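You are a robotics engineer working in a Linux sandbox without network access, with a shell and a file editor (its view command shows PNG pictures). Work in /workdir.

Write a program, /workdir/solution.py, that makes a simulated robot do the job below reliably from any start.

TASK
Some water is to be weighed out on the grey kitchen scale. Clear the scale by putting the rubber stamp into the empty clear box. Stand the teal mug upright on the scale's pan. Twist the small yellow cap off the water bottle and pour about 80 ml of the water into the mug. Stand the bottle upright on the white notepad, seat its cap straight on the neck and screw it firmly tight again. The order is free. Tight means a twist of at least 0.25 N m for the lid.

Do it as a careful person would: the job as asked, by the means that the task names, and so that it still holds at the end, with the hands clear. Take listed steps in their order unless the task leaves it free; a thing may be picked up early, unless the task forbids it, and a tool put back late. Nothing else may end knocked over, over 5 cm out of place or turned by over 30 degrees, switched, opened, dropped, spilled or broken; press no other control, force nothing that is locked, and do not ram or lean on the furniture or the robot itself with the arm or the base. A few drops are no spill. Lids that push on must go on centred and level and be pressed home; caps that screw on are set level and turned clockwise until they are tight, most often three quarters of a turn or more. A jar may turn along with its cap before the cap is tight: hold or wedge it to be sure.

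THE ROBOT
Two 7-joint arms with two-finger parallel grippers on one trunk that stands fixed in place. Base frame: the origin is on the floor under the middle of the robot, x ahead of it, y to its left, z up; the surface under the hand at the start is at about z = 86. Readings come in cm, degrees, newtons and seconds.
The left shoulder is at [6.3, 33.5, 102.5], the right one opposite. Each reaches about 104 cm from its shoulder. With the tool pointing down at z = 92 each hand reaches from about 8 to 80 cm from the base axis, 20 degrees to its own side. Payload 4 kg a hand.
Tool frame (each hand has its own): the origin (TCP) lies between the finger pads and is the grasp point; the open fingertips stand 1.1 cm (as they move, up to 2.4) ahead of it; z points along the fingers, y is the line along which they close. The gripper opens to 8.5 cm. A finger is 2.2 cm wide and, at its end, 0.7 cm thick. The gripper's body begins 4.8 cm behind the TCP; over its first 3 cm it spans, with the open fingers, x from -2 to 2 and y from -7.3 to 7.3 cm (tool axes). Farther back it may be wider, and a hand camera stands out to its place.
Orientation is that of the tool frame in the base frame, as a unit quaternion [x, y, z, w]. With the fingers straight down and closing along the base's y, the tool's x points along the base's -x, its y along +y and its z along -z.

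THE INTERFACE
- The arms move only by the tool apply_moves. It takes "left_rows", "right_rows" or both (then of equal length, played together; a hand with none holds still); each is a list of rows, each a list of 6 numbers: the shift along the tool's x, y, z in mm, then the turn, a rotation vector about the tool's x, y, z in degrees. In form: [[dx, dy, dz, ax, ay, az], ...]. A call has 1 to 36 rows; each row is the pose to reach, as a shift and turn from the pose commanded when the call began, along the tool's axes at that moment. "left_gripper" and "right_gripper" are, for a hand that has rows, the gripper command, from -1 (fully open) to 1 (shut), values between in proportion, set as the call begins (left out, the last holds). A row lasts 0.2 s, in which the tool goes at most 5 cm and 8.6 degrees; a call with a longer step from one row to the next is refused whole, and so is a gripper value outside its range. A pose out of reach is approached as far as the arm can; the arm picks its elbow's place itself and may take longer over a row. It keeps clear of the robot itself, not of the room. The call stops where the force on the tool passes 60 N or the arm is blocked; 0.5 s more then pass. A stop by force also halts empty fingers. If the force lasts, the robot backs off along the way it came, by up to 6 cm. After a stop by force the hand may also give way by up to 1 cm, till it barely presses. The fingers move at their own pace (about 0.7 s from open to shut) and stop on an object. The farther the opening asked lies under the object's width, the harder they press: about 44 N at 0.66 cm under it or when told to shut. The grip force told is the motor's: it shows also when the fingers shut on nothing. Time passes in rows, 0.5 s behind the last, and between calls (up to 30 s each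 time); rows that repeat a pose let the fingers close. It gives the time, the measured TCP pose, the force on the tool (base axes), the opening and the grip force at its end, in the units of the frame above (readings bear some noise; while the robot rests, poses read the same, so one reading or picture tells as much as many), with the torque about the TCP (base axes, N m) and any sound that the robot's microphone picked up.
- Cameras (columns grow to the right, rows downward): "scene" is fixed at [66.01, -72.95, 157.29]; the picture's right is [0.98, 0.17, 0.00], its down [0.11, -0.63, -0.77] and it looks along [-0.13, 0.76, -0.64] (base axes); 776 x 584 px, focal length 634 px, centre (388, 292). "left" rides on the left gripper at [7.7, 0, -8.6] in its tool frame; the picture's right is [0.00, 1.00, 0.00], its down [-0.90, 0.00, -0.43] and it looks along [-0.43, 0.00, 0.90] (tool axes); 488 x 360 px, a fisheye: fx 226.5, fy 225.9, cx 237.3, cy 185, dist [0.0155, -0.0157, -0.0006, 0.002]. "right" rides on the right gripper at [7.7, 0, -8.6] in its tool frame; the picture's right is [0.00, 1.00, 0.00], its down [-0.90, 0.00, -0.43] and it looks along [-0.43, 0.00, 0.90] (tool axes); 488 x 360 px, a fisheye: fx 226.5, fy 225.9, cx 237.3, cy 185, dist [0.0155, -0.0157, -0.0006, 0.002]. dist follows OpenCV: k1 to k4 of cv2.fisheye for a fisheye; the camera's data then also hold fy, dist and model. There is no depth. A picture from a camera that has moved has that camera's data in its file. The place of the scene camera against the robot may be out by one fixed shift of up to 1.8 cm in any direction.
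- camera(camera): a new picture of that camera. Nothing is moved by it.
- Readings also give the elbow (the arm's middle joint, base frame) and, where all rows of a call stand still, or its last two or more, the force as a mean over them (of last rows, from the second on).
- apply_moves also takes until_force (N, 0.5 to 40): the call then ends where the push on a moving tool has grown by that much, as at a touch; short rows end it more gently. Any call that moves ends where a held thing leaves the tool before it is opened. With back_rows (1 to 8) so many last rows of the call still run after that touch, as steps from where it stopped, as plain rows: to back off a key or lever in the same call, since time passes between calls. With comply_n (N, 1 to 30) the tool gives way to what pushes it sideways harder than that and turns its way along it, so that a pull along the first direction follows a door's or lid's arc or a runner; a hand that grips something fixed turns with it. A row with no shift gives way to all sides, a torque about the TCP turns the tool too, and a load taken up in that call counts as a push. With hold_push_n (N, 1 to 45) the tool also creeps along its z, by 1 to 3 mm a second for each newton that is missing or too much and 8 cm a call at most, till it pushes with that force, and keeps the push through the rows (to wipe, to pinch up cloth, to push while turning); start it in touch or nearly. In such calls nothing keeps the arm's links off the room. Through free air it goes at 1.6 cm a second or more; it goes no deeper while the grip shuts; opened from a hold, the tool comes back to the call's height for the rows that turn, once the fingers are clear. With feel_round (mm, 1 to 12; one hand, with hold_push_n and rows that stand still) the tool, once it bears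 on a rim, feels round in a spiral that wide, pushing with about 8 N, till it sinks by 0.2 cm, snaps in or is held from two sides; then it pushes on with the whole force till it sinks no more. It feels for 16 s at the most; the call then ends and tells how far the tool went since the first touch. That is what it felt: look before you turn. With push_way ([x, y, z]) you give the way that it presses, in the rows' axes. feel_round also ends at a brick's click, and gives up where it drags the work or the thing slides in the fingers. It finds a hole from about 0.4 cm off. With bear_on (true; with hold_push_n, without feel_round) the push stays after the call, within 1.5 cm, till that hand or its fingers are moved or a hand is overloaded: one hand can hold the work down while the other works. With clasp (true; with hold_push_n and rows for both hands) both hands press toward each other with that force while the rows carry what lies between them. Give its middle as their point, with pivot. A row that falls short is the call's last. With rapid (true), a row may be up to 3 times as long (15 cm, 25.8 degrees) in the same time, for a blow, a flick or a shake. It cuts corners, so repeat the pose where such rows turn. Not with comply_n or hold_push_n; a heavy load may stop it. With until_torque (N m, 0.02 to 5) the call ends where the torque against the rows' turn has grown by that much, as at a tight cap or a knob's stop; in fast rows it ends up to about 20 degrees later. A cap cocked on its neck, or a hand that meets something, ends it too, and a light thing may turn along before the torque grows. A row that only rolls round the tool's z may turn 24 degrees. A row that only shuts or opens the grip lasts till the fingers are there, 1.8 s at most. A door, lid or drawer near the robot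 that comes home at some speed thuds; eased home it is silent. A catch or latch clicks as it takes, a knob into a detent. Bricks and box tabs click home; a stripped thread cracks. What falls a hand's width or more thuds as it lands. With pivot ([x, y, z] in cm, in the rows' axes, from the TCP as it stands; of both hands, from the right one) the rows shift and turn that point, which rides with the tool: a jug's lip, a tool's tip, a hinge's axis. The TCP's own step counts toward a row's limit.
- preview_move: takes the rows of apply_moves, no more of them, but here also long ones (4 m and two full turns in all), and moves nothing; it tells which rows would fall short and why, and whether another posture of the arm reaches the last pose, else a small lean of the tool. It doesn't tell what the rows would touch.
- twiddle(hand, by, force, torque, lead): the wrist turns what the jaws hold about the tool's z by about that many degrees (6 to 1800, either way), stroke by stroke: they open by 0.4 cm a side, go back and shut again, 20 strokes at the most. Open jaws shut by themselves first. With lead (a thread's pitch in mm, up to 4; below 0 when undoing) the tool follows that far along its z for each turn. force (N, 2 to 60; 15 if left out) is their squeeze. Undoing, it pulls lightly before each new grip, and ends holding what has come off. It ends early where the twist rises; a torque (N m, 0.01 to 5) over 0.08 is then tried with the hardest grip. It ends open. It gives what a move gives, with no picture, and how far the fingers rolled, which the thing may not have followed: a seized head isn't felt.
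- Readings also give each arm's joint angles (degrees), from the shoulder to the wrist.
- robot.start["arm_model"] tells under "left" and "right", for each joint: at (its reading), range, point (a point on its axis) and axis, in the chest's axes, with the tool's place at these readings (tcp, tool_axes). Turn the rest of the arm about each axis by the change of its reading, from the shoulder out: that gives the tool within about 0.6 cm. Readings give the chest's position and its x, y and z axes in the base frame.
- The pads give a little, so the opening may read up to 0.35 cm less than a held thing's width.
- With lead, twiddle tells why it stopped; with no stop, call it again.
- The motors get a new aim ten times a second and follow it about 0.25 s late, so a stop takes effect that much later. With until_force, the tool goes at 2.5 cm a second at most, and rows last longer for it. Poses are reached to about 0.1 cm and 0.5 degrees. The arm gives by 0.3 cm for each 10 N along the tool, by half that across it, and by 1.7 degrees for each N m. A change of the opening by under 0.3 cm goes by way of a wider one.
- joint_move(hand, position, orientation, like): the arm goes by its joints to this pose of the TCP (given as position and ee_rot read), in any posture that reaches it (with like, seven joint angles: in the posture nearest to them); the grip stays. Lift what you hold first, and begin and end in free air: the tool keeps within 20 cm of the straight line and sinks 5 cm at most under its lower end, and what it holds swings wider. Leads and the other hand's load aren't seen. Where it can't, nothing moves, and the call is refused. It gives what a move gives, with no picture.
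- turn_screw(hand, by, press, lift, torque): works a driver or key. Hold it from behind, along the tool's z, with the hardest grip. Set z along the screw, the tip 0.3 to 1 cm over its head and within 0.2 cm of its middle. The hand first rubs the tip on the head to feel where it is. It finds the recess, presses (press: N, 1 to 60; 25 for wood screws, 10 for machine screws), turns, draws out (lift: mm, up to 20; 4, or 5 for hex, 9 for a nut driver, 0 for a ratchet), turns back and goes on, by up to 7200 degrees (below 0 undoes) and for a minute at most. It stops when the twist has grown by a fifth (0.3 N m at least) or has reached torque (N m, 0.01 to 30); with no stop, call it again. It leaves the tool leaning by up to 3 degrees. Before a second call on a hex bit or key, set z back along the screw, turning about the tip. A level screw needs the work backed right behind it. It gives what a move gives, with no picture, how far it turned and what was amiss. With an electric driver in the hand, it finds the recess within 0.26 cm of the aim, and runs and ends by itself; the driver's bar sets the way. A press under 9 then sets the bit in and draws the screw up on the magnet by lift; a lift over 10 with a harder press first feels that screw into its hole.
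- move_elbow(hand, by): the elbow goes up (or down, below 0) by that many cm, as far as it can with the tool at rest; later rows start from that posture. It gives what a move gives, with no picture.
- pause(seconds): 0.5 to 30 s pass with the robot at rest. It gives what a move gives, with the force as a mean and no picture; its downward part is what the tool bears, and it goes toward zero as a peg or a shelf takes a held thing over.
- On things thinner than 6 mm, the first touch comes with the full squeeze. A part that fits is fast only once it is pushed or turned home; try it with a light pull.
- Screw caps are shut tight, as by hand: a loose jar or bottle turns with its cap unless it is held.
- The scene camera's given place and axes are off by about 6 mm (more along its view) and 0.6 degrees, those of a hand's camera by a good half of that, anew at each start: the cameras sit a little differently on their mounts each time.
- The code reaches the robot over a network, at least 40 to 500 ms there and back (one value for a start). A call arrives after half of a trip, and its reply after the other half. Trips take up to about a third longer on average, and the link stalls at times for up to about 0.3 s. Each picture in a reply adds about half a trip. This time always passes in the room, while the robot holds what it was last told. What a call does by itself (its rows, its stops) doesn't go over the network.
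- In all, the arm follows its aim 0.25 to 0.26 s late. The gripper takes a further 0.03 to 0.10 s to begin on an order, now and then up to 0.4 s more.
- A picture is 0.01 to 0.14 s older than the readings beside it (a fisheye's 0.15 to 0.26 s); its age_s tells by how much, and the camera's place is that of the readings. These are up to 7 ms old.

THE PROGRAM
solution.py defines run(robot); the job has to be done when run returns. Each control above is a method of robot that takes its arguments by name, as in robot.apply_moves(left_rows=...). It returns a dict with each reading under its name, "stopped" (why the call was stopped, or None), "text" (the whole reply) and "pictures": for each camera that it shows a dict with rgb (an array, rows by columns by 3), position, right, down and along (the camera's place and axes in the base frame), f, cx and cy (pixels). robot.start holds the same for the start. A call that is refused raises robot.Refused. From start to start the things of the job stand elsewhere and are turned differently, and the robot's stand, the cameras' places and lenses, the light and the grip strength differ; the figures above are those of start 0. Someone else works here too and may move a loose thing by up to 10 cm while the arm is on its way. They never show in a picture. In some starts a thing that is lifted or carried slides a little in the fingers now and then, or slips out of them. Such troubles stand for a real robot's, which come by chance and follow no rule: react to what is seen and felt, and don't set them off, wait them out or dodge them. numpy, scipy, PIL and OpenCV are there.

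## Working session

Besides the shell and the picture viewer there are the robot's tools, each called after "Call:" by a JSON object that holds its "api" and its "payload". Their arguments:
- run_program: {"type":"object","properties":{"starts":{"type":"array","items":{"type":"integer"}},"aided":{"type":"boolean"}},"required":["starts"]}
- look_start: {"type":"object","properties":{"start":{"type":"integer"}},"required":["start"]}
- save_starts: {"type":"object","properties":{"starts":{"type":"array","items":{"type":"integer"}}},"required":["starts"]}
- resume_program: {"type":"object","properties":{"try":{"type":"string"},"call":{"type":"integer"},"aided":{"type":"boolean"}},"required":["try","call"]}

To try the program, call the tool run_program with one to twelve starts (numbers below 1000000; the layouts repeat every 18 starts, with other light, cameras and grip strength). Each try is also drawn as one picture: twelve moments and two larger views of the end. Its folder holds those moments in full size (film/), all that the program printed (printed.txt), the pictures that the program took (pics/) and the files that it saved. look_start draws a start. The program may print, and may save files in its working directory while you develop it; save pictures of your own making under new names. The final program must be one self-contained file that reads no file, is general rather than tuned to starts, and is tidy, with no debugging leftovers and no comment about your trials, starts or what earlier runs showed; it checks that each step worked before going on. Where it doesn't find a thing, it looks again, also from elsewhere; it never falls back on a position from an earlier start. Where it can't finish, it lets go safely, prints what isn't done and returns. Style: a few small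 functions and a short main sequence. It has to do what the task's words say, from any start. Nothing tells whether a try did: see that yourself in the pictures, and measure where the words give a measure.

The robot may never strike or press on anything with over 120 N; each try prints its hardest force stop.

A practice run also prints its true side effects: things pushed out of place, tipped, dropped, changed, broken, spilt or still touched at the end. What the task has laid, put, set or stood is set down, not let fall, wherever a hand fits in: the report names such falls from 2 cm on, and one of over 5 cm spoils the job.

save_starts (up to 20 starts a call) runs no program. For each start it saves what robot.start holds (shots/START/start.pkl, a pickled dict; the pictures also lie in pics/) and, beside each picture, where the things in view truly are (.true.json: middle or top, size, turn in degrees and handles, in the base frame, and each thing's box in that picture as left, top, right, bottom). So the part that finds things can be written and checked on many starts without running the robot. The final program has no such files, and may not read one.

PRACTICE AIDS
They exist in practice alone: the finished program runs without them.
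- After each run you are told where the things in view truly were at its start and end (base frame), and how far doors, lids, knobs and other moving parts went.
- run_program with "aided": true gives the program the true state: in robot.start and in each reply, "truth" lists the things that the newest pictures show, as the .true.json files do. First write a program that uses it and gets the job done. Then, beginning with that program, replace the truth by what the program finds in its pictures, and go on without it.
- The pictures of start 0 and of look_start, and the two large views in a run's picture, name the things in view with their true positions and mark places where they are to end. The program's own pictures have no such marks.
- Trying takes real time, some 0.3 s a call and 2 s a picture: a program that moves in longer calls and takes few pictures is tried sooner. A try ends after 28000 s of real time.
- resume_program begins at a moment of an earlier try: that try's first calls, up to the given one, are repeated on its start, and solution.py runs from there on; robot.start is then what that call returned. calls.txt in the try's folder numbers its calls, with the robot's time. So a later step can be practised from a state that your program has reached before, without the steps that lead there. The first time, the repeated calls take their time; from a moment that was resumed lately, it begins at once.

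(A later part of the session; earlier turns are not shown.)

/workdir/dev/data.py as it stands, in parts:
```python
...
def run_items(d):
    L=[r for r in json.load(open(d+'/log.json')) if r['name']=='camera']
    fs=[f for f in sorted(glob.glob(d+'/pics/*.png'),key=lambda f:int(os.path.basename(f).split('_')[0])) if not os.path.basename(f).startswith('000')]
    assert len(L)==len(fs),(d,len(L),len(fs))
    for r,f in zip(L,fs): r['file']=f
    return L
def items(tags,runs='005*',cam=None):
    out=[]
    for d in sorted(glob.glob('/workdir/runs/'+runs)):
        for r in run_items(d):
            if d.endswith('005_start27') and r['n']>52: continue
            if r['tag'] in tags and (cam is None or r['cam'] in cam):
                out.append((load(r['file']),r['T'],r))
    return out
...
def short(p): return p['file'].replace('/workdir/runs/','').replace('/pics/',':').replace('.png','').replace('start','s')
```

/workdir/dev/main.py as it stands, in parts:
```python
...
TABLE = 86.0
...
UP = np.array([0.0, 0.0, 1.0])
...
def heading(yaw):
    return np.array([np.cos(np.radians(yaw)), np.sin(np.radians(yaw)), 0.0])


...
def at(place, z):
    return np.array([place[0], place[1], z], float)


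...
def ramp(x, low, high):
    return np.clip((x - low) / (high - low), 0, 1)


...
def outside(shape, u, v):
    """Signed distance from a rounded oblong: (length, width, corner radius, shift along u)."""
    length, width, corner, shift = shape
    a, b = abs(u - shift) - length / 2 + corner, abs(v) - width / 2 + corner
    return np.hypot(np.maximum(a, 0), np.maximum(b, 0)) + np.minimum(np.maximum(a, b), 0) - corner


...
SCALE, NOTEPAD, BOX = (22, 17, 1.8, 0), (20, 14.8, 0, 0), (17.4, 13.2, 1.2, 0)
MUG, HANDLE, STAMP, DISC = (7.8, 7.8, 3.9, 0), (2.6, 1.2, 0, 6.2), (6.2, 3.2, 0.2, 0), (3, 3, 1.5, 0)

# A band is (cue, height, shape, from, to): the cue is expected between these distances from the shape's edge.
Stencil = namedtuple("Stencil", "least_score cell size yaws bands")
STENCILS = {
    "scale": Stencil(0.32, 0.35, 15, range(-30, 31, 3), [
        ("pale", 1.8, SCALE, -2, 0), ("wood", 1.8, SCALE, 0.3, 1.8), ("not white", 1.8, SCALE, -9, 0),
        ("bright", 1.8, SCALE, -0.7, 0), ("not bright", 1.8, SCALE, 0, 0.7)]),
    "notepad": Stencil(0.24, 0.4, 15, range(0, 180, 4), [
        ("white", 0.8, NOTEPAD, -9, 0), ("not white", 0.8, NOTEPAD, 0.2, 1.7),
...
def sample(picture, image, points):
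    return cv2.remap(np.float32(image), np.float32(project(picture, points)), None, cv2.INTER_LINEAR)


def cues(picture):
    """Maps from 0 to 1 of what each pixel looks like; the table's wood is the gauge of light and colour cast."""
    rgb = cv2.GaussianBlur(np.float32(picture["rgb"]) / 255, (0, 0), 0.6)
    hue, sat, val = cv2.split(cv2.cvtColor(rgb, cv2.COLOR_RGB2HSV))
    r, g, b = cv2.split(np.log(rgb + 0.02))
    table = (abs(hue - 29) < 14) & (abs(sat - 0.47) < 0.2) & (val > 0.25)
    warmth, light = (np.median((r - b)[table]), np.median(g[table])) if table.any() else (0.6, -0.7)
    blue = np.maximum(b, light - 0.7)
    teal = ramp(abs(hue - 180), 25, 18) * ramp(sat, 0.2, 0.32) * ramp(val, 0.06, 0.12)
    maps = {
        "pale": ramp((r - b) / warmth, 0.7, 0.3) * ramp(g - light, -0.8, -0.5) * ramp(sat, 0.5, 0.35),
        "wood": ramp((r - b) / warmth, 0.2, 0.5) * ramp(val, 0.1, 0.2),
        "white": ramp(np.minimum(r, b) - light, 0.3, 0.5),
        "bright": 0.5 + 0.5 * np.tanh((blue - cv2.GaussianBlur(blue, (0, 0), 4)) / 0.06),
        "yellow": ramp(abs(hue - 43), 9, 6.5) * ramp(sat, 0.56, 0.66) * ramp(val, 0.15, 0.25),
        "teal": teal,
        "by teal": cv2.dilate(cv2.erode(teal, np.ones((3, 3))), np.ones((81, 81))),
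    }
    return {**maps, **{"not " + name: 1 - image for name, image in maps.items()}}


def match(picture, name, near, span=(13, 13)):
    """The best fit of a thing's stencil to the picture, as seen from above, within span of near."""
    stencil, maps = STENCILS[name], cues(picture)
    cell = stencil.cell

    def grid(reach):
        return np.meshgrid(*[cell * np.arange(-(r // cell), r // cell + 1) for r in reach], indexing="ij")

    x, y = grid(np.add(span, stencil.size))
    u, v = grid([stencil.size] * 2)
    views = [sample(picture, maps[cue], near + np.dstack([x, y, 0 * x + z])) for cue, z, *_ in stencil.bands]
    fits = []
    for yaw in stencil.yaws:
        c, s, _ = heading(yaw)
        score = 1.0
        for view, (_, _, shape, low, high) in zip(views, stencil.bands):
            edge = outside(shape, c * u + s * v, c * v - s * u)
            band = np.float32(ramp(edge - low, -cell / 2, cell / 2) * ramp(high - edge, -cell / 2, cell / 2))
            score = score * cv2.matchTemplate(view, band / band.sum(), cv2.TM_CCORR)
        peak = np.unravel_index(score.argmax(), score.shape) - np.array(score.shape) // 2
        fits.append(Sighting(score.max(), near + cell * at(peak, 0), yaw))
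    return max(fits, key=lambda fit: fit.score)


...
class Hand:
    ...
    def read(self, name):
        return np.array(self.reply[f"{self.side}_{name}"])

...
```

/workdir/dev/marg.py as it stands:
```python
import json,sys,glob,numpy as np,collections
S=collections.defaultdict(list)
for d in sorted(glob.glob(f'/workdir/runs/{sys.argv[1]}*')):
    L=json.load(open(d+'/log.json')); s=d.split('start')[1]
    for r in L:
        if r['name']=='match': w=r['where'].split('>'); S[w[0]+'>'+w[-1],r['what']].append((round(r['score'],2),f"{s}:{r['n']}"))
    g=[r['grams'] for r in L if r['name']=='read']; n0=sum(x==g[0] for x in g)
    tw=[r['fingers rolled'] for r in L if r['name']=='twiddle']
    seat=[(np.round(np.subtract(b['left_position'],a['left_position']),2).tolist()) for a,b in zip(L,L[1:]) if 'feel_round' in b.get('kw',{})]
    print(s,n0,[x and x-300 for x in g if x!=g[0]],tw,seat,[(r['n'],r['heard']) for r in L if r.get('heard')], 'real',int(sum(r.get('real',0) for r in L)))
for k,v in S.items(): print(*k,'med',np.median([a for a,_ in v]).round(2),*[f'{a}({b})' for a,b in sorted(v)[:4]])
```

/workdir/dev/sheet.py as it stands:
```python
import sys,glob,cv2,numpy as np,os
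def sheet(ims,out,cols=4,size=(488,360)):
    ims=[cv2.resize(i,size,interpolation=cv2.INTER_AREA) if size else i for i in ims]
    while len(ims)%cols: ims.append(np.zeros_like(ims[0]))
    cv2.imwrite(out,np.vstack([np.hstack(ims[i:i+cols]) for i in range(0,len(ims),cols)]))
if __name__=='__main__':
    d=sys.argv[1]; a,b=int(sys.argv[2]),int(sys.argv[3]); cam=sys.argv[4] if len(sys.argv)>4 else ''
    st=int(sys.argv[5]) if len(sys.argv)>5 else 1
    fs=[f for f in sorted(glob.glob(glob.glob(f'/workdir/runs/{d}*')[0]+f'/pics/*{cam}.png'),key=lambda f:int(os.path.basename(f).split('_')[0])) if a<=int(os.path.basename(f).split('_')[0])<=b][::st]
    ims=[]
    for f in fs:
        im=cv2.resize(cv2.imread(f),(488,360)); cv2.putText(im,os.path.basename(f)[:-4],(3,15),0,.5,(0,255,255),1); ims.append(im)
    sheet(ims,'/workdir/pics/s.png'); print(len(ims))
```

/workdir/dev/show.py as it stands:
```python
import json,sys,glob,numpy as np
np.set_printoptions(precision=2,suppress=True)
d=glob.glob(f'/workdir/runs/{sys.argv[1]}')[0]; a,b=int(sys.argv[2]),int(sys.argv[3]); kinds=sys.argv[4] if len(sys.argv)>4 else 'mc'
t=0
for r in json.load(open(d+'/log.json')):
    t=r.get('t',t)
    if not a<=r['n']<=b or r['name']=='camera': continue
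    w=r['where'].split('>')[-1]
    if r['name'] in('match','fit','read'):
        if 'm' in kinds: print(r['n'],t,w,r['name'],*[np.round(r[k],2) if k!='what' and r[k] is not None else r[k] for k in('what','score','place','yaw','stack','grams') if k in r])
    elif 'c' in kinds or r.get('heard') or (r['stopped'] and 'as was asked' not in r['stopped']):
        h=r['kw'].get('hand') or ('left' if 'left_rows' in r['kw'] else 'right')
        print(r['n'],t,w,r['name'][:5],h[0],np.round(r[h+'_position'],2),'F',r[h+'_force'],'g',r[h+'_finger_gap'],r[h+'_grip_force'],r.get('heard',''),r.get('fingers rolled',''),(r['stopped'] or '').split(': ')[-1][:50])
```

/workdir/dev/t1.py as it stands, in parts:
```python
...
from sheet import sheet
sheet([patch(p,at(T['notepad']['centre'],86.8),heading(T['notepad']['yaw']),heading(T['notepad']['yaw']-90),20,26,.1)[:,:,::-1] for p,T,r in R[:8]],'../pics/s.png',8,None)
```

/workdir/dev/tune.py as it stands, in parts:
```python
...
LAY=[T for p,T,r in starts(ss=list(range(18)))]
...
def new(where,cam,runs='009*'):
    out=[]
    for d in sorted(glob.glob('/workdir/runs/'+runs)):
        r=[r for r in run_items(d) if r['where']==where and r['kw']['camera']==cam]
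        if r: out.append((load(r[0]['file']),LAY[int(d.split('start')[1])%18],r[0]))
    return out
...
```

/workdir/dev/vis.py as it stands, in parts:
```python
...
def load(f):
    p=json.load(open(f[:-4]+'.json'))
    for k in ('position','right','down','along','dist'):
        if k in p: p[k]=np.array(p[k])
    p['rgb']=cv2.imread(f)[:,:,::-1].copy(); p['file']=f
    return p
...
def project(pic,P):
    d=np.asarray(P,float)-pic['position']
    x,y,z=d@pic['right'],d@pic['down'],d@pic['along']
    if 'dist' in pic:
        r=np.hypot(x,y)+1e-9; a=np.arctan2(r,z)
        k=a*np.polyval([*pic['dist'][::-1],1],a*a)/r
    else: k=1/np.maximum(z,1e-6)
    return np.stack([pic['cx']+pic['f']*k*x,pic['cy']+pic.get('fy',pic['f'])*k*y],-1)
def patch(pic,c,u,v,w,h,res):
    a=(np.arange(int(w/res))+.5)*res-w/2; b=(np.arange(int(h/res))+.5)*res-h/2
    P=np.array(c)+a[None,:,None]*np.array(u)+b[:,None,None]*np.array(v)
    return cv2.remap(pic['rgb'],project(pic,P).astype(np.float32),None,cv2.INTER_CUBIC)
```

View /workdir/pics/s.png

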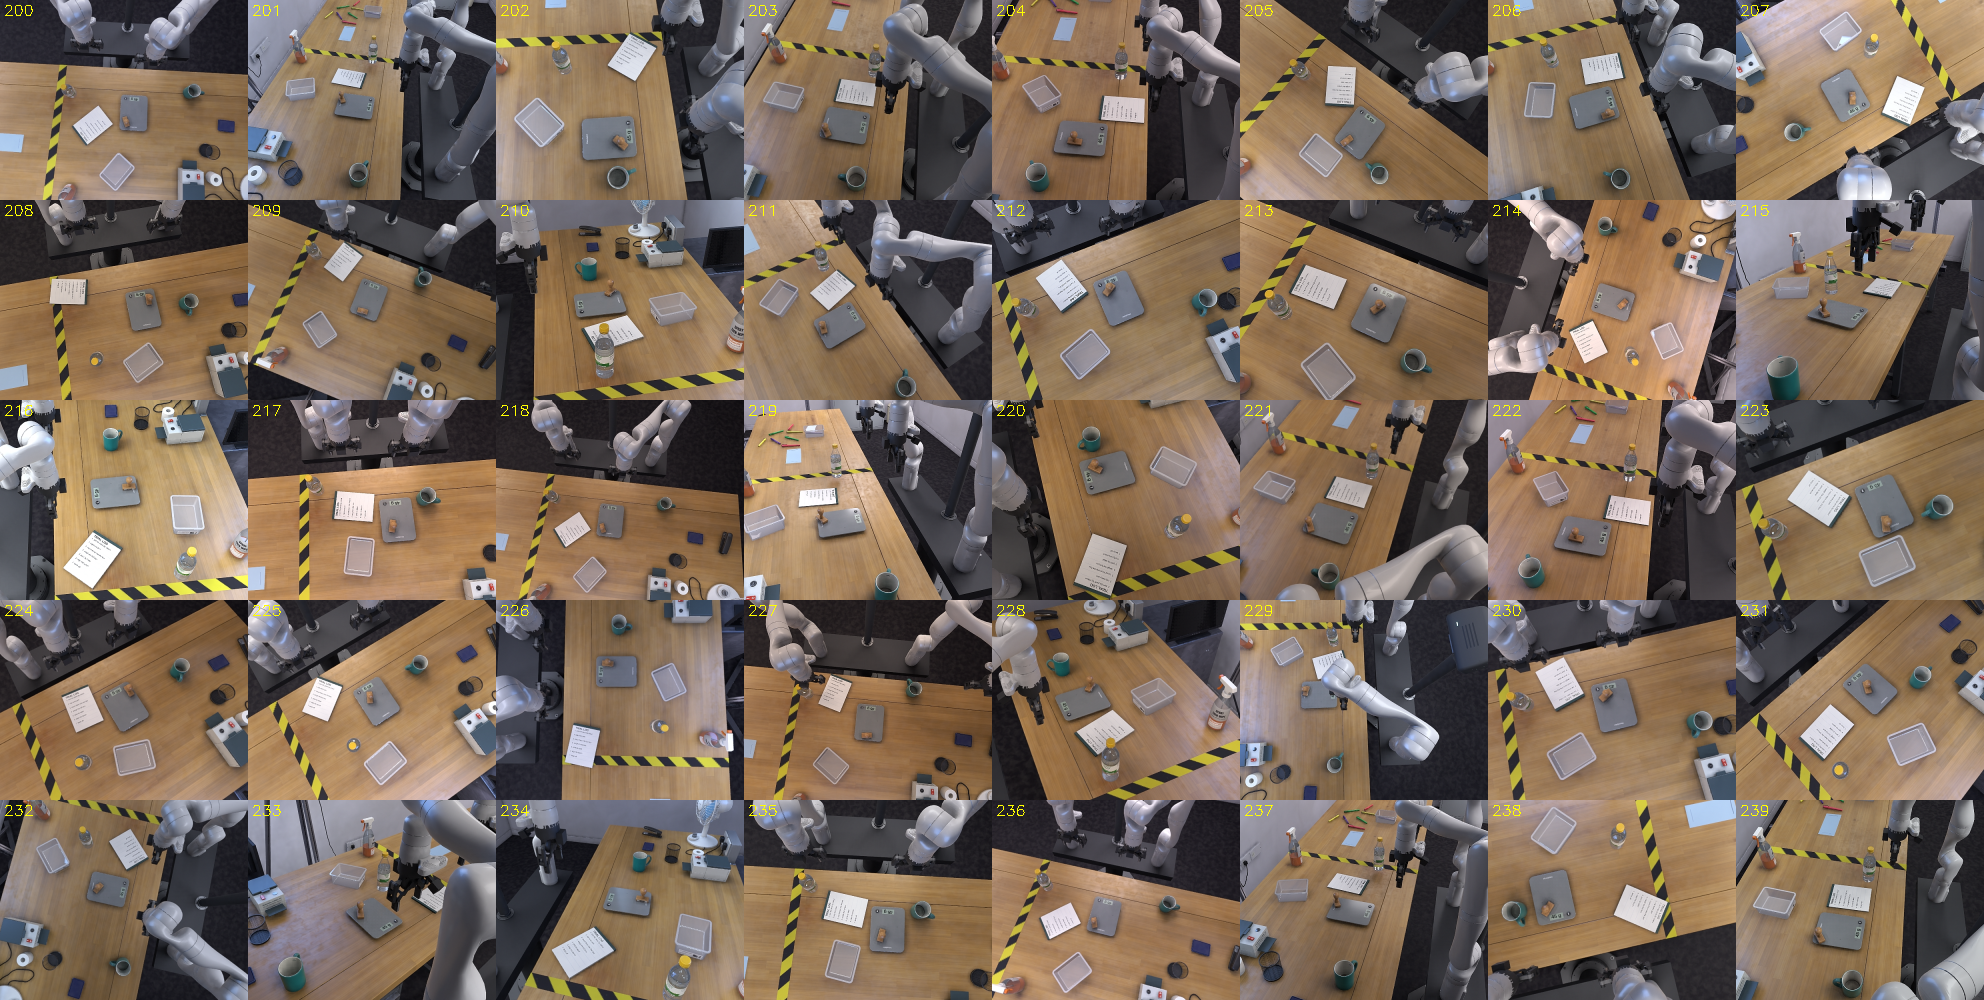

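```bash
cd /workdir/dev; cat vis.py | head -40; cat > y4.py <<'E'
from tune import *
import vis
import matplotlib; matplotlib.use('Agg'); import matplotlib.pyplot as plt
R=items(['survey'],cam=['right'])+new('fetch_bottle>survey','right')+new('fetch_bottle>survey','right','010*')+new('fetch_bottle>hold_bottle>approach_bottle>survey','right','0[01][09]*')
print(len(R))
for p,T,r in R:
    rgb=cv2.GaussianBlur(np.float32(p['rgb'])/255,(0,0),.6); hue,sat,val=cv2.split(cv2.cvtColor(rgb,cv2.COLOR_RGB2HSV)); L=np.log(rgb+.02)
    t=(abs(hue-29)<14)&(abs(sat-.47)<.2)&(val>.25); w=np.median(rgb[t],0)
    c=M.project(p,at(T['water bottle']['centre'],107.2)); px=np.dstack(np.indices(hue.shape)[::-1]); d=np.linalg.norm(px-c,axis=2)
    rad=1.0*226/np.linalg.norm(at(T['water bottle']['centre'],107.2)-p['position'])
    wb=np.float32(rgb/w*[.62,.46,.32]); h2,s2,v2=cv2.split(cv2.cvtColor(wb,cv2.COLOR_RGB2HSV))
    tape=cv2.erode(np.uint8((h2>45)&(h2<70)&(s2>.5)&(v2>.3)&(d>3*rad)),np.ones((3,3)))>0
    cap=(d<2*rad)&(s2>.6)&(h2>33)
    f=lambda m:np.array([np.median(a[m]) for a in (hue,sat,h2,s2,v2)])
    print(short(p),'table',f(t)[:2],np.percentile(h2[t],99).round(1),np.percentile(s2[t],99).round(2),'cap',f(cap),'tape',f(tape))
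E
python3 y4.py 2>&1 | tail -32
```

```text
import json,glob,os,cv2,numpy as np,pickle
def load(f):
    p=json.load(open(f[:-4]+'.json'))
    for k in ('position','right','down','along','dist'):
        if k in p: p[k]=np.array(p[k])
    p['rgb']=cv2.imread(f)[:,:,::-1].copy(); p['file']=f
    return p
def pics(run,cam=''):
    d=glob.glob(f'/workdir/runs/{run}*')[0]
    return sorted(glob.glob(d+f'/pics/*{cam}.png'),key=lambda f:int(os.path.basename(f).split('_')[0]))
def project(pic,P):
    d=np.asarray(P,float)-pic['position']
    x,y,z=d@pic['right'],d@pic['down'],d@pic['along']
    if 'dist' in pic:
        r=np.hypot(x,y)+1e-9; a=np.arctan2(r,z)
        k=a*np.polyval([*pic['dist'][::-1],1],a*a)/r
    else: k=1/np.maximum(z,1e-6)
    return np.stack([pic['cx']+pic['f']*k*x,pic['cy']+pic.get('fy',pic['f'])*k*y],-1)
def patch(pic,c,u,v,w,h,res):
    a=(np.arange(int(w/res))+.5)*res-w/2; b=(np.arange(int(h/res))+.5)*res-h/2
    P=np.array(c)+a[None,:,None]*np.array(u)+b[:,None,None]*np.array(v)
    return cv2.remap(pic['rgb'],project(pic,P).astype(np.float32),None,cv2.INTER_CUBIC)
Traceback (most recent call last):
  File "/workdir/dev/y4.py", line 3, in <module>
    import matplotlib; matplotlib.use('Agg'); import matplotlib.pyplot as plt
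    ^^^^^^^^^^^^^^^^^
ModuleNotFoundError: No module named 'matplotlib'
```

```bash
cd /workdir/dev; sed -i '/matplotlib/d' y4.py; python3 y4.py 2>&1 | tail -32
```

```text
22
005_s18:006_right table [31.92  0.42] 31.0 0.58 cap [44.17  0.68 39.48  0.71  0.75] tape [55.83  0.68 49.76  0.71  0.7 ]
005_s19:006_right table [30.34  0.42] 31.1 0.59 cap [42.84  0.71 38.71  0.74  0.74] tape [55.02  0.68 49.43  0.72  0.74]
005_s21:006_right table [30.38  0.45] 32.2 0.58 cap [43.38  0.72 40.34  0.73  0.78] tape [53.33  0.69 49.56  0.71  0.71]
005_s22:006_right table [29.31  0.43] 31.7 0.58 cap [40.96  0.62 38.12  0.65  0.82] tape [54.27  0.69 50.41  0.72  0.72]
005_s24:006_right table [30.02  0.45] 31.6 0.58 cap [41.31  0.69 38.72  0.71  0.8 ] tape [53.78  0.7  50.42  0.72  0.72]
005_s27:006_right table [31.74  0.47] 31.9 0.58 cap [42.06  0.71 38.64  0.72  0.77] tape [54.63  0.71 50.54  0.72  0.73]
005_s28:006_right table [31.32  0.44] 30.9 0.58 cap [42.65  0.73 38.98  0.75  0.76] tape [55.36  0.69 50.23  0.72  0.73]
005_s29:006_right table [33.72  0.4 ] 30.8 0.57 cap [46.3   0.72 40.04  0.76  0.76] tape [60.02  0.66 51.09  0.71  0.73]
009_s100:085_right table [30.3   0.41] 30.9 0.57 cap [43.86  0.71 40.19  0.75  0.77] tape [56.98  0.67 51.39  0.71  0.72]
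009_s101:070_right table [33.64  0.41] 31.0 0.58 cap [46.71  0.71 40.93  0.75  0.74] tape [59.88  0.68 51.34  0.72  0.74]
009_s103:077_right table [31.51  0.44] 31.6 0.58 cap [41.73  0.65 37.98  0.69  0.57] tape [56.49  0.7  51.43  0.73  0.74]
009_s107:068_right table [33.37  0.43] 30.8 0.58 cap [43.72  0.71 38.65  0.74  0.8 ] tape [57.4   0.69 50.51  0.72  0.71]
010_s108:074_right table [32.21  0.4 ] 31.4 0.57 cap [44.7   0.63 39.32  0.67  0.79] tape [58.23  0.68 51.43  0.72  0.7 ]
010_s109:072_right table [28.9   0.47] 32.1 0.58 cap [41.26  0.75 40.2   0.75  0.76] tape [53.07  0.71 51.74  0.72  0.73]
010_s110:075_right table [33.11  0.44] 30.6 0.58 cap [39.77  0.67 35.7   0.69  0.48] tape [57.06  0.7  51.26  0.72  0.72]
010_s111:074_right table [27.24  0.45] 32.2 0.58 cap [40.6   0.75 39.71  0.76  0.81] tape [53.17  0.7  51.64  0.72  0.74]
010_s112:090_right table [25.93  0.54] 34.3 0.58 cap [36.02  0.7  38.89  0.66  0.79] tape [47.67  0.75 51.61  0.72  0.73]
010_s115:073_right table [33.69  0.42] 30.7 0.58 cap [44.68  0.7  39.13  0.74  0.81] tape [58.27  0.68 50.51  0.72  0.75]
010_s116:077_right table [28.77  0.46] 34.3 0.59 cap [39.99  0.65 38.32  0.67  0.82] tape [52.62  0.7  50.31  0.72  0.73]
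010_s117:076_right table [31.82  0.42] 31.8 0.58 cap [43.24  0.63 38.64  0.67  0.83] tape [57.62  0.68 51.4   0.71  0.72]
010_s120:073_right table [32.27  0.43] 31.1 0.58 cap [45.35  0.75 41.07  0.77  0.81] tape [57.29  0.69 51.16  0.72  0.72]
010_s122:093_right table [31.43  0.43] 31.1 0.58 cap [49.51  0.58 44.08  0.62  0.67] tape [57.05  0.69 51.39  0.72  0.76]
```

```bash
cd /workdir/dev; python3 show.py 010_start120 208 226 c; python3 - <<'E'
import json
for r in json.load(open('/workdir/runs/005_start24/log.json'))+json.load(open('/workdir/runs/007_start24/log.json')):
    if r['name']=='twiddle': print({k:v for k,v in r.items() if k in('fingers rolled','stopped','left_position')})
E
python3 marg.py 010
```

```text
208 346.9 hold_bottle apply r [41.4  11.66 99.53] F [0.5, -0.1, -0.8] g 8.53 0.1   
210 348.0 hold_bottle apply r [41.57 11.6  96.4 ] F [-0.3, -0.2, -1.3] g 8.53 0.0   
211 349.8 shut_on apply r [41.45 11.53 96.48] F [-1.1, -0.1, 0.5] g 5.85 42.6   
212 351.6 carry apply r [41.57 11.61 99.  ] F [0.8, -0.7, 0.1] g 5.82 43.2   
213 352.9 free apply l [ 54.98  12.03 127.97] F [0.3, -1.0, 0.7] g 8.13 0.1   
214 353.9 bottle_onto_notepad joint l [ 54.98  12.02 127.97] F [0.3, -0.3, -0.8] g 8.13 0.0   
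215 355.1 hold_bottle apply r [41.46 11.58 98.93] F [0.0, -0.1, 0.3] g 5.82 43.2   the force on the tool changed by as much as was as
216 356.4 hold_bottle apply r [41.46 11.58 98.94] F [0.1, 0.0, 0.2] g 8.53 0.0   
217 357.3 hold_bottle apply r [41.5  11.57 99.5 ] F [-0.3, -0.5, 0.0] g 8.53 0.0   
219 358.5 hold_bottle apply r [41.65 11.96 96.5 ] F [0.5, 0.2, -0.1] g 8.53 0.1   
220 360.3 shut_on apply r [41.65 11.88 96.46] F [-1.6, 0.8, 0.7] g 5.8 41.5   
221 361.6 carry apply r [41.75 11.95 98.92] F [0.7, 0.2, -4.0] g 5.8 41.6   
222 363.3 carry apply r [42.95  4.72 99.12] F [1.4, -0.1, -3.4] g 5.8 41.4   
223 365.8 carry apply r [50.98 -5.03 98.85] F [-0.3, 1.3, -3.1] g 5.8 41.2   
224 367.5 carry apply r [60.31 -7.81 98.91] F [-0.2, -0.8, -4.2] g 5.8 41.3   
225 368.3 carry apply r [61.51 -9.29 98.99] F [-0.4, 0.8, -3.2] g 5.8 41.2   
{'stopped': 'it has come off its thread and is still held', 'left_position': [44.85, 6.06, 109.29], 'fingers rolled': -300.0}
{'stopped': 'the twist at the wrist rose to the torque asked for', 'left_position': [44.81, 6.09, 106.17], 'fingers rolled': 93.0}
108 1 [] [-300.0] [] [] real 413
109 11 [2, 15, 25, 37, 46, 53, 62, 64, 65, 71, 78, 80] [-300.0, 264.0] [[0.56, -0.06, -0.94]] [] real 964
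110 11 [1, 12, 22, 36, 47, 55, 61, 66, 71, 72, 73, 74, 76, 81, 80] [-300.0, 264.0] [[0.57, -0.07, -1.14]] [] real 1004
111 11 [1, 10, 23, 33, 45, 55, 62, 69, 74, 72, 72, 74, 77, 80, 80] [-300.0, 264.0] [[0.42, -0.08, -1.04]] [] real 951
112 0 [] [] [] [] real 215
113 0 [] [] [] [] real 124
114 0 [] [] [] [] real 133
115 1 [] [-290.0] [] [] real 473
116 12 [7, 20, 32, 43, 52, 61, 63, 64, 68, 74, 75, 77, 82, 82] [-300.0, 249.0] [[0.0, -0.46, -0.99]] [] real 1012
117 12 [15, 28, 38, 47, 56, 63, 63, 66, 71, 75, 81, 82] [-290.0] [] [] real 871
120 12 [11, 21, 32, 46, 55, 62, 67, 68, 66, 73, 76, 77, 79, 81] [-300.0, 249.0] [[-0.25, -0.31, -1.12]] [] real 976
122 1 [] [-300.0] [] [] real 447
stamp_into_box>survey scale med 0.64 0.41(113:3) 0.47(122:3) 0.53(116:3) 0.59(120:3)
stamp_into_box>survey box med 0.21 0.16(110:3) 0.19(112:3) 0.19(117:3) 0.2(111:3)
stamp_into_box>stamp_into_box stamp med 0.36 0.0(108:4) 0.0(111:4) 0.0(113:4) 0.0(115:4)
stamp_into_box>confirm stamp med 0.78 0.52(113:11) 0.57(113:7) 0.6(113:9) 0.64(111:9)
stamp_into_box>track box med 0.16 0.11(114:20) 0.13(108:20) 0.13(117:20) 0.14(113:19)
mug_onto_scale>survey scale med 0.62 0.44(122:44) 0.47(113:43) 0.48(113:27) 0.48(113:57)
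mug_onto_scale>mug_onto_scale mug med 0.0 0.0(108:29) 0.0(110:29) 0.0(111:28) 0.0(113:28)
mug_onto_scale>survey mug med 0.61 0.28(113:30) 0.32(113:46) 0.36(113:74) 0.38(113:60)
mug_onto_scale>confirm mug med 0.4 0.12(113:66) 0.12(113:80) 0.13(113:38) 0.13(113:52)
mug_onto_scale>pinch_mug handle med 0.6 0.53(112:51) 0.53(116:35) 0.54(113:64) 0.56(109:34)
mug_onto_scale>track scale med 0.5 0.43(108:47) 0.44(117:47) 0.48(115:44) 0.49(122:63)
mug_onto_scale>confirm scale med 0.58 0.52(117:53) 0.54(115:50) 0.55(112:67) 0.57(122:69)
fetch_bottle>bare_spot bare table med 1.0 1.0(108:56) 1.0(108:56) 1.0(109:54) 1.0(109:54)
fetch_bottle>survey bottle med 0.87 0.08(122:76) 0.15(110:60) 0.25(117:60) 0.57(108:60)
fetch_bottle>survey notepad med 0.58 0.42(112:101) 0.42(112:83) 0.42(112:92) 0.43(112:74)
fetch_bottle>confirm bottle med 0.91 0.34(112:103) 0.37(112:76) 0.4(112:85) 0.49(112:94)
pour>survey scale med 0.59 0.4(116:105) 0.43(122:123) 0.44(122:139) 0.45(122:157)
pour>mug_onto_scale mug med 0.62 0.53(115:153) 0.54(115:103) 0.54(115:137) 0.57(115:119)
pour>confirm scale med 0.62 0.56(115:105) 0.56(117:108) 0.57(122:126) 0.6(109:106)
pour>confirm mug med 0.67 0.63(111:109) 0.63(115:156) 0.64(115:140) 0.65(108:161)
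pour>survey bottle med 0.73 0.72(115:161) 0.73(108:134) 0.73(108:150) 0.73(108:166)
pour>survey notepad med 0.64 0.56(115:129) 0.56(115:145) 0.56(115:161) 0.63(108:134)
pour>confirm bottle med 0.49 0.47(122:152) 0.47(122:168) 0.49(108:152) 0.49(108:168)
recap>pick_cap_up cap med 0.95 0.89(111:180) 0.94(110:182) 0.95(116:180) 0.96(109:172)
bottle_onto_notepad>track notepad med 0.33 0.22(116:217) 0.31(109:209) 0.33(110:221) 0.35(120:226)
bottle_onto_notepad>survey bottle med 0.66 0.57(110:228) 0.59(116:224) 0.66(111:225) 0.89(109:216)
bottle_onto_notepad>survey notepad med 0.42 0.29(116:224) 0.37(120:233) 0.42(111:225) 0.43(110:228)
recap>survey bottle med 0.71 0.71(117:183) 0.71(117:189) 0.72(117:177)
recap>survey notepad med 0.58 0.57(117:189) 0.58(117:183) 0.59(117:177)
recap>confirm bottle med 0.49 0.47(117:185) 0.49(117:179) 0.49(117:191)
```

```bash
cd /workdir/dev; python3 - <<'E'
import json,glob,numpy as np
np.set_printoptions(precision=2,suppress=True)
for d in sorted(glob.glob('/workdir/runs/010*'))+sorted(glob.glob('/workdir/runs/009*')):
    L=json.load(open(d+'/log.json')); tw=[i for i,r in enumerate(L) if r['name']=='twiddle']
    if len(tw)<2: continue
    f=[r for r in L if r['name']=='fit']
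    co=[np.array(r['place']) for r in f if r['where'].endswith('centre_over')]
    a=[r for r in L[tw[0]:] if r['name']=='fit'][0]['place']; b=[r for r in L[:tw[1]] if r['name']=='fit'][-1]['place']
    neck=(co[0]+co[1])/2; tgt=neck+np.subtract(b,a); cap=(co[2]+co[3])/2
    lay=[r for r in L if r.get('where','').endswith('lay_cap_down') and 'until_force' in r.get('kw',{})][0]['left_position']
    pick=[r for r in L if r.get('where','').endswith('pick_cap_up>shut_on')][0]['left_position']
    P=lambda i:(np.array(L[i]['left_position'])-tgt)[:2]
    print(d[-3:],'untw-neck',(L[tw[0]]['left_position']-neck)[:2],'cap-lay',(cap-lay)[:2],'pick-cap',(pick-cap)[:2],'shift',np.subtract(b,a)[:2],'before',P(tw[1]-2),'seat',P(tw[1]-1),L[tw[1]-1]['left_force'],'end',P(tw[1]), round(L[tw[1]-1]['t']-L[tw[1]-2]['t'],1))
E
```

```text
109 untw-neck [ 0.09 -0.05] cap-lay [-0.21 -0.02] pick-cap [0.01 0.09] shift [0.05 0.31] before [-0.03  0.01] seat [ 0.53 -0.05] [-7.9, 3.3, 7.6] end [ 0.19 -0.04] 18.0
110 untw-neck [ 0.12 -0.02] cap-lay [-0.26 -0.04] pick-cap [0.04 0.07] shift [-0.34  0.05] before [ 0.07 -0.08] seat [ 0.64 -0.15] [-6.3, 1.5, 8.4] end [ 0.32 -0.12] 17.9
111 untw-neck [-0.06 -0.01] cap-lay [-0.15 -0.13] pick-cap [0.02 0.04] shift [-0.04  0.19] before [0.06 0.03] seat [ 0.48 -0.05] [-7.9, 0.5, 7.9] end [0.08 0.09] 17.8
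116 untw-neck [ 0.2  -0.08] cap-lay [-0.   -0.05] pick-cap [0.08 0.02] shift [-0.89  0.56] before [0.06 0.13] seat [ 0.06 -0.33] [1.0, 0.2, 0.7] end [ 0.19 -0.32] 8.5
120 untw-neck [-0.05 -0.06] cap-lay [-0.01  0.  ] pick-cap [ 0.   -0.06] shift [0.66 0.3 ] before [0.15 0.16] seat [-0.1  -0.15] [1.3, -2.5, -0.5] end [-0.06 -0.11] 6.3
100 untw-neck [0. 0.] cap-lay [-0.03 -0.1 ] pick-cap [-0.08 -0.03] shift [-0.04  0.21] before [-0.02 -0.05] seat [-0.05  0.26] [-0.2, -0.5, -0.2] end [-0.02 -0.01] 7.2
101 untw-neck [ 0.09 -0.07] cap-lay [-0.05 -0.06] pick-cap [ 0.13 -0.09] shift [0.3  0.27] before [-0.1  -0.17] seat [ 0.04 -0.1 ] [-0.5, 0.7, 0.1] end [ 0.1  -0.08] 5.1
103 untw-neck [-0.06  0.08] cap-lay [-0.1 -0.1] pick-cap [0.01 0.1 ] shift [-0.15  0.11] before [ 0.15 -0.21] seat [0.15 0.07] [-0.9, -0.2, -0.6] end [0.18 0.05] 6.7
107 untw-neck [0.08 0.13] cap-lay [-0.1  -0.13] pick-cap [0.07 0.05] shift [-0.13  0.08] before [ 0.1  -0.08] seat [0.11 0.06] [-0.2, -0.5, -0.5] end [0.22 0.17] 3.3
```

```bash
cd /workdir; python3 - <<'E'
s=open('dev/main.py').read()
a=s.index('def cues(picture):'); b=s.index('def match(')
s=s[:a]+'''def balanced(picture):
    """The picture with its light and colour cast evened out, by making the table's wood the usual colour."""
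    rgb = cv2.GaussianBlur(np.float32(picture["rgb"]) / 255, (0, 0), 0.6)
    hue, sat, val = cv2.split(cv2.cvtColor(rgb, cv2.COLOR_RGB2HSV))
    table = (abs(hue - 29) < 14) & (abs(sat - 0.47) < 0.2) & (val > 0.25)
    return rgb * WOOD / np.median(rgb[table], axis=0) if table.any() else rgb


def cues(picture):
    """Maps from 0 to 1 of what each pixel looks like."""
    rgb = balanced(picture)
    hue, sat, val = cv2.split(cv2.cvtColor(rgb, cv2.COLOR_RGB2HSV))
    r, g, b = cv2.split(np.log(rgb + 0.02))
    blue = np.maximum(b, -1.4)
    teal = ramp(abs(hue - 180), 25, 18) * ramp(sat, 0.2, 0.32) * ramp(val, 0.06, 0.12)
    maps = {
        "pale": ramp(r - b, 0.38, 0.16) * ramp(g, -1.5, -1.2) * ramp(sat, 0.5, 0.35),
        "wood": ramp(r - b, 0.11, 0.27) * ramp(val, 0.1, 0.2),
        "white": ramp(np.minimum(r, b), -0.37, -0.17),
        "bright": 0.5 + 0.5 * np.tanh((blue - cv2.GaussianBlur(blue, (0, 0), 4)) / 0.06),
        "yellow": ramp(abs(hue - 43), 8, 6) * ramp(sat, 0.54, 0.62) * ramp(val, 0.15, 0.25),
        "teal": teal,
        "by teal": cv2.dilate(cv2.erode(teal, np.ones((3, 3))), np.ones((81, 81))),
    }
    return {**maps, **{"not " + name: 1 - image for name, image in maps.items()}}


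'''+s[b:]
s=s.replace('''# A band is (cue''','''WOOD = np.float32([0.62, 0.49, 0.35])

# A band is (cue''').replace('(3, 3, 1.5, 0)\n\nWOOD','(3, 3, 1.5, 0)\nWOOD')
open('dev/main.py','w').write(s)
E
cd dev; cat >> tune.py <<'E'
def logged(runs,what,where=''):
    out=[]
    for d in sorted(sum([glob.glob('/workdir/runs/'+r+'*') for r in runs.split()],[])):
        C=run_items(d)
        for r in json.load(open(d+'/log.json')):
            if r['name'] in('match','fit') and r.get('what','fit')==what and where in r['where']:
                r['file']=[c for c in C if c['n']<=r['n']][-1]['file']; r['id']=f"{d.split('start')[1]}:{r['n']}"; r['T']=LAY[int(d.split('start')[1])%18]; out.append(r)
    return out
def bandvals(p,st,place,yaw=0):
    m=M.cues(p); u,v=np.meshgrid(*[st.cell*np.arange(-(st.size//st.cell),st.size//st.cell+1)]*2,indexing='ij'); c,s,_=heading(yaw); o=[]
    for cue,z,shape,lo,hi in st.bands:
        e=outside(shape,c*u+s*v,c*v-s*u); b=ramp(e-lo,-st.cell/2,st.cell/2)*ramp(hi-e,-st.cell/2,st.cell/2)
        o.append((sample(p,m[cue],np.array(place)+np.dstack([u,v,0*u+z]))*b).sum()/b.sum())
    return np.array(o)
E
python3 - <<'E'
from tune import *
from sheet import sheet
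R=sorted([r for r in logged('009 010','mug') if r['score']>.1 and not r['where'].endswith('mug_onto_scale')],key=lambda r:r['score'])
seen=set(); ims=[]
for r in R:
    k=(r['id'][:3],r['where'][-4:])
    if k in seen: continue
    seen.add(k); p=load(r['file']); c=np.array(r['place'])+9.5*UP
    print(r['id'],r['where'][-7:],round(r['score'],2),np.linalg.norm(c-p['position']).round(),bandvals(p,STENCILS['mug'],r['place']))
    im=patch(p,c,[0,-1,0],[-1,0,0],11,11,.045)[:,:,::-1].copy()
    for a in range(0,360,20): cv2.circle(im,tuple(int(x) for x in 122+3.9/.045*heading(a)[:2]),1,(0,0,255),-1)
    ims.append(im)
    if len(ims)==8: break
sheet(ims,'../pics/s.png',8,None)
E
```

```text
113:66 confirm 0.12 15.0 [0.53 0.99 0.99 0.64 0.62 0.68]
114:37 confirm 0.15 16.0 [0.37 1.   0.91 0.82 0.74 0.82]
122:39 confirm 0.18 14.0 [0.59 1.   0.92 0.75 0.62 0.68]
112:55 confirm 0.18 15.0 [0.54 1.   0.98 0.82 0.73 0.59]
120:39 confirm 0.21 14.0 [0.57 1.   0.98 0.78 0.71 0.7 ]
116:39 confirm 0.21 14.0 [0.58 1.   0.97 0.72 0.77 0.69]
108:39 confirm 0.22 15.0 [0.56 1.   0.97 0.79 0.72 0.73]
100:32 confirm 0.27 16.0 [0.48 1.   0.99 0.89 0.8  0.76]
```

View /workdir/pics/s.png

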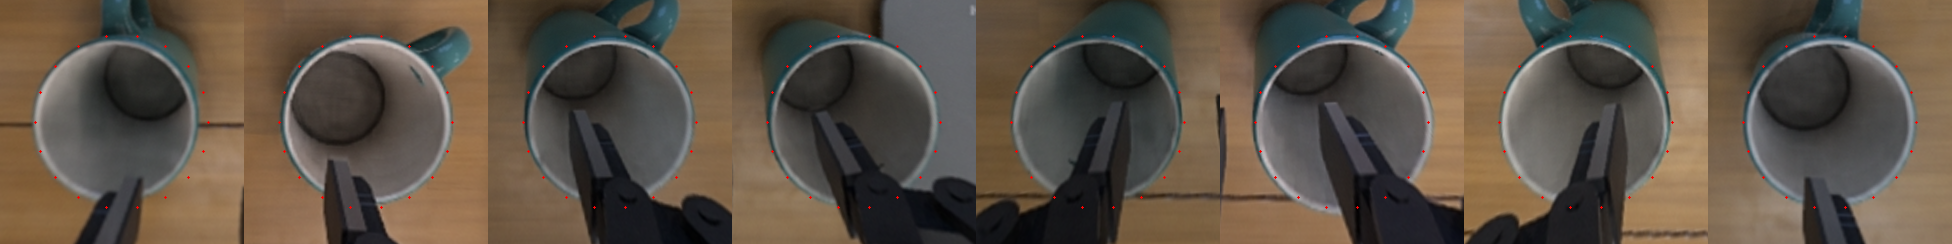

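```bash
cd /workdir; python3 - <<'E'
s=open('dev/main.py').read()
s=s.replace('''    maps = {
        "pale"''','''    reach = int(4000 / max(picture["position"][2] - TABLE - 5, 15))
    maps = {
        "pale"''').replace('np.ones((81, 81))','np.ones((reach, reach))').replace('(7.8, 7.8, 3.9, 0)','(7.7, 7.7, 3.85, 0)')
open('dev/main.py','w').write(s)
E
cd dev; cat > re.py.txt <<'E'
E
rm re.py.txt; cat > redo.py <<'E'
from tune import *
import sys,collections
from multiprocessing import Pool
cv2.setNumThreads(1)
def one(r):
    p=load(r['file']); w=r['where'].split('>')[-1]; st=STENCILS[r['what']]
    span=(44,58) if w=='survey' else (13,13)
    m,x,y=maps(p,st,np.array(r['near']),span); t=r['place']
    if r['what']=='bottle' and r['where'].startswith('fetch'): t=r['T']['water bottle']['centre']
    d=np.hypot(x-t[0],y-t[1]); k=(m*(d<3.5)).argmax(); j=(m*(d>(9 if st.size>10 else 5))).argmax()
    return (r['what'],r['where'].split('>')[0],w),(m.flat[k],d.flat[k],m.flat[j],r['id'],(int(x.flat[j]),int(y.flat[j])))
if __name__=='__main__':
    R=[r for w in sys.argv[2:] for r in logged(sys.argv[1],w) if r['score']>.07 and not (w=='mug' and r['where']=='mug_onto_scale') and not (w=='bottle' and r['where'][:4] in('pour','reca'))]
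    G=collections.defaultdict(list)
    for k,v in Pool().map(one,R): G[k].append(v)
    for k,v in G.items():
        print(*k,len(v),'med %.2f'%np.median([a[0] for a in v]),'low',*['%.2f(%s)'%(a[0],a[3]) for a in sorted(v)[:3]],'| false',*['%.2f(%s %s)'%(a[2],a[3],a[4]) for a in sorted(v,key=lambda a:-a[2])[:2]],'| shift %.1f'%max(a[1] for a in v))
E
nproc; time python3 redo.py "009 010" scale box stamp mug bottle notepad cap
```

```text
2
scale stamp_into_box survey 16 med 0.64 low 0.41(113:3) 0.47(122:3) 0.48(103:3) | false 0.30(109:3 (76, -16)) 0.20(113:3 (89, -3)) | shift 0.4
scale mug_onto_scale survey 25 med 0.61 low 0.45(122:44) 0.48(113:43) 0.48(113:27) | false 0.31(109:27 (76, -16)) 0.21(113:43 (90, -4)) | shift 0.0
scale mug_onto_scale track 14 med 0.50 low 0.43(108:47) 0.45(117:47) 0.46(103:48) | false 0.13(115:44 (48, 0)) 0.12(109:45 (46, 6)) | shift 0.0
scale mug_onto_scale confirm 14 med 0.58 low 0.53(117:53) 0.55(115:50) 0.55(112:67) | false 0.18(109:51 (68, 5)) 0.17(111:53 (67, 6)) | shift 0.0
scale pour survey 22 med 0.59 low 0.40(116:105) 0.44(103:105) 0.44(122:123) | false 0.31(109:103 (76, -16)) 0.20(115:118 (85, -12)) | shift 0.0
scale pour confirm 22 med 0.62 low 0.56(115:105) 0.57(117:108) 0.57(122:126) | false 0.18(108:144 (68, 10)) 0.17(108:110 (68, 10)) | shift 0.0
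box stamp_into_box survey 18 med 0.21 low 0.09(103:5) 0.16(103:3) 0.16(100:3) | false 0.11(108:3 (95, 45)) 0.11(103:7 (51, 0)) | shift 2.4
box stamp_into_box track 16 med 0.16 low 0.11(103:22) 0.11(114:20) 0.12(107:18) | false 0.08(113:19 (86, -14)) 0.08(120:20 (91, -14)) | shift 1.9
stamp stamp_into_box stamp_into_box 17 med 0.81 low 0.36(114:4) 0.66(111:4) 0.67(113:4) | false 0.56(114:4 (88, -3)) 0.54(114:4 (77, 10)) | shift 3.4
stamp stamp_into_box confirm 60 med 0.80 low 0.52(113:11) 0.57(113:7) 0.60(113:9) | false 0.64(107:9 (70, 3)) 0.62(120:9 (71, 10)) | shift 0.3
mug mug_onto_scale survey 27 med 0.54 low 0.27(113:30) 0.30(103:30) 0.31(113:46) | false 0.29(112:47 (53, 7)) 0.25(115:29 (65, 7)) | shift 0.5
mug mug_onto_scale confirm 76 med 0.60 low 0.30(116:39) 0.32(115:37) 0.34(113:66) | false 0.31(110:54 (53, 5)) 0.30(100:63 (58, 5)) | shift 0.2
mug pour survey 7 med 0.28 low 0.25(107:100) 0.27(103:105) 0.28(101:99) | false 0.28(103:107 (50, -7)) 0.27(100:115 (57, 5)) | shift 0.2
mug pour confirm 26 med 0.67 low 0.38(103:108) 0.49(100:116) 0.53(115:156) | false 0.31(109:107 (54, 5)) 0.31(120:108 (54, 10)) | shift 0.2
mug pour mug_onto_scale 18 med 0.57 low 0.42(115:153) 0.43(115:103) 0.44(115:137) | false 0.30(116:106 (49, 1)) 0.29(110:108 (53, 6)) | shift 0.1
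bottle fetch_bottle survey 19 med 0.81 low 0.03(122:76) 0.16(110:60) 0.32(117:60) | false 0.13(116:60 (51, -35)) 0.12(112:74 (56, -38)) | shift 2.1
bottle fetch_bottle confirm 17 med 0.91 low 0.42(112:103) 0.47(112:85) 0.49(112:76) | false 0.03(103:63 (43, -29)) 0.02(111:62 (53, -51)) | shift 2.6
bottle bottle_onto_notepad survey 10 med 0.85 low 0.21(100:234) 0.35(101:216) 0.72(116:224) | false 0.14(116:224 (51, -35)) 0.13(107:216 (56, -35)) | shift 0.4
notepad fetch_bottle survey 17 med 0.59 low 0.44(112:101) 0.45(112:92) 0.45(112:83) | false 0.17(109:58 (51, -5)) 0.16(107:55 (51, -20)) | shift 0.4
notepad bottle_onto_notepad track 9 med 0.29 low 0.17(116:217) 0.20(101:209) 0.23(103:209) | false 0.15(110:221 (61, -11)) 0.14(107:209 (51, -21)) | shift 0.4
notepad bottle_onto_notepad survey 10 med 0.39 low 0.29(116:224) 0.30(100:234) 0.37(103:216) | false 0.14(101:218 (30, -15)) 0.14(110:228 (62, -12)) | shift 0.6
notepad pour survey 9 med 0.65 low 0.57(115:129) 0.58(115:145) 0.58(115:161) | false 0.16(108:150 (52, -14)) 0.16(108:166 (52, -14)) | shift 0.0
notepad recap survey 3 med 0.59 low 0.58(117:189) 0.59(117:183) 0.60(117:177) | false 0.15(117:177 (37, -10)) 0.15(117:183 (37, -10)) | shift 0.0
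cap recap pick_cap_up 9 med 0.98 low 0.93(110:182) 0.94(111:180) 0.95(100:193) | false 0.00(107:176 (39, 34)) 0.00(116:180 (35, 13)) | shift 0.2
real	0m46.295s
user	1m9.509s
sys	0m5.396s
```

```bash
cd /workdir/dev; python3 - <<'E'
from tune import *
from sheet import sheet
R={r['id']:r for r in logged('009 010','stamp') if r['score']>.45}
ims=[];ims2=[]
for k in '113:4 113:7 113:11 111:9 120:9 107:9 122:7 116:4'.split():
    r=R[k]; p=load(r['file']); c=M.project(p,np.array(r['place'])+3*UP).astype(int); h=int(7*226/np.linalg.norm(r['place']-p['position']))
    b=balanced(p); b=cv2.copyMakeBorder(b,99,99,99,99,0)[c[1]+99-h:c[1]+99+h,c[0]+99-h:c[0]+99+h]
    hue,sat,val=cv2.split(cv2.cvtColor(b,cv2.COLOR_RGB2HSV))
    ims.append(cv2.resize(np.uint8(np.clip(b*255,0,255))[:,:,::-1],(240,240))); ims2.append(cv2.resize(np.uint8(np.dstack([ramp(sat,.4,.7)*255,ramp(val,.6,.3)*255,ramp(hue,31,23)*255*(sat>.3)])),(240,240)))
    print(k,bandvals(p,STENCILS['stamp'],r['place'],r['yaw']))
sheet(ims+ims2,'../pics/s.png',8,None)
E
```

```text
113:4 [0.96 0.7  0.99]
113:7 [0.96 0.61 0.98]
113:11 [0.94 0.58 0.95]
111:9 [0.91 0.75 0.97]
120:9 [0.96 0.77 0.95]
107:9 [0.97 0.86 0.96]
122:7 [0.93 0.97 0.96]
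116:4 [0.97 0.88 0.95]
```

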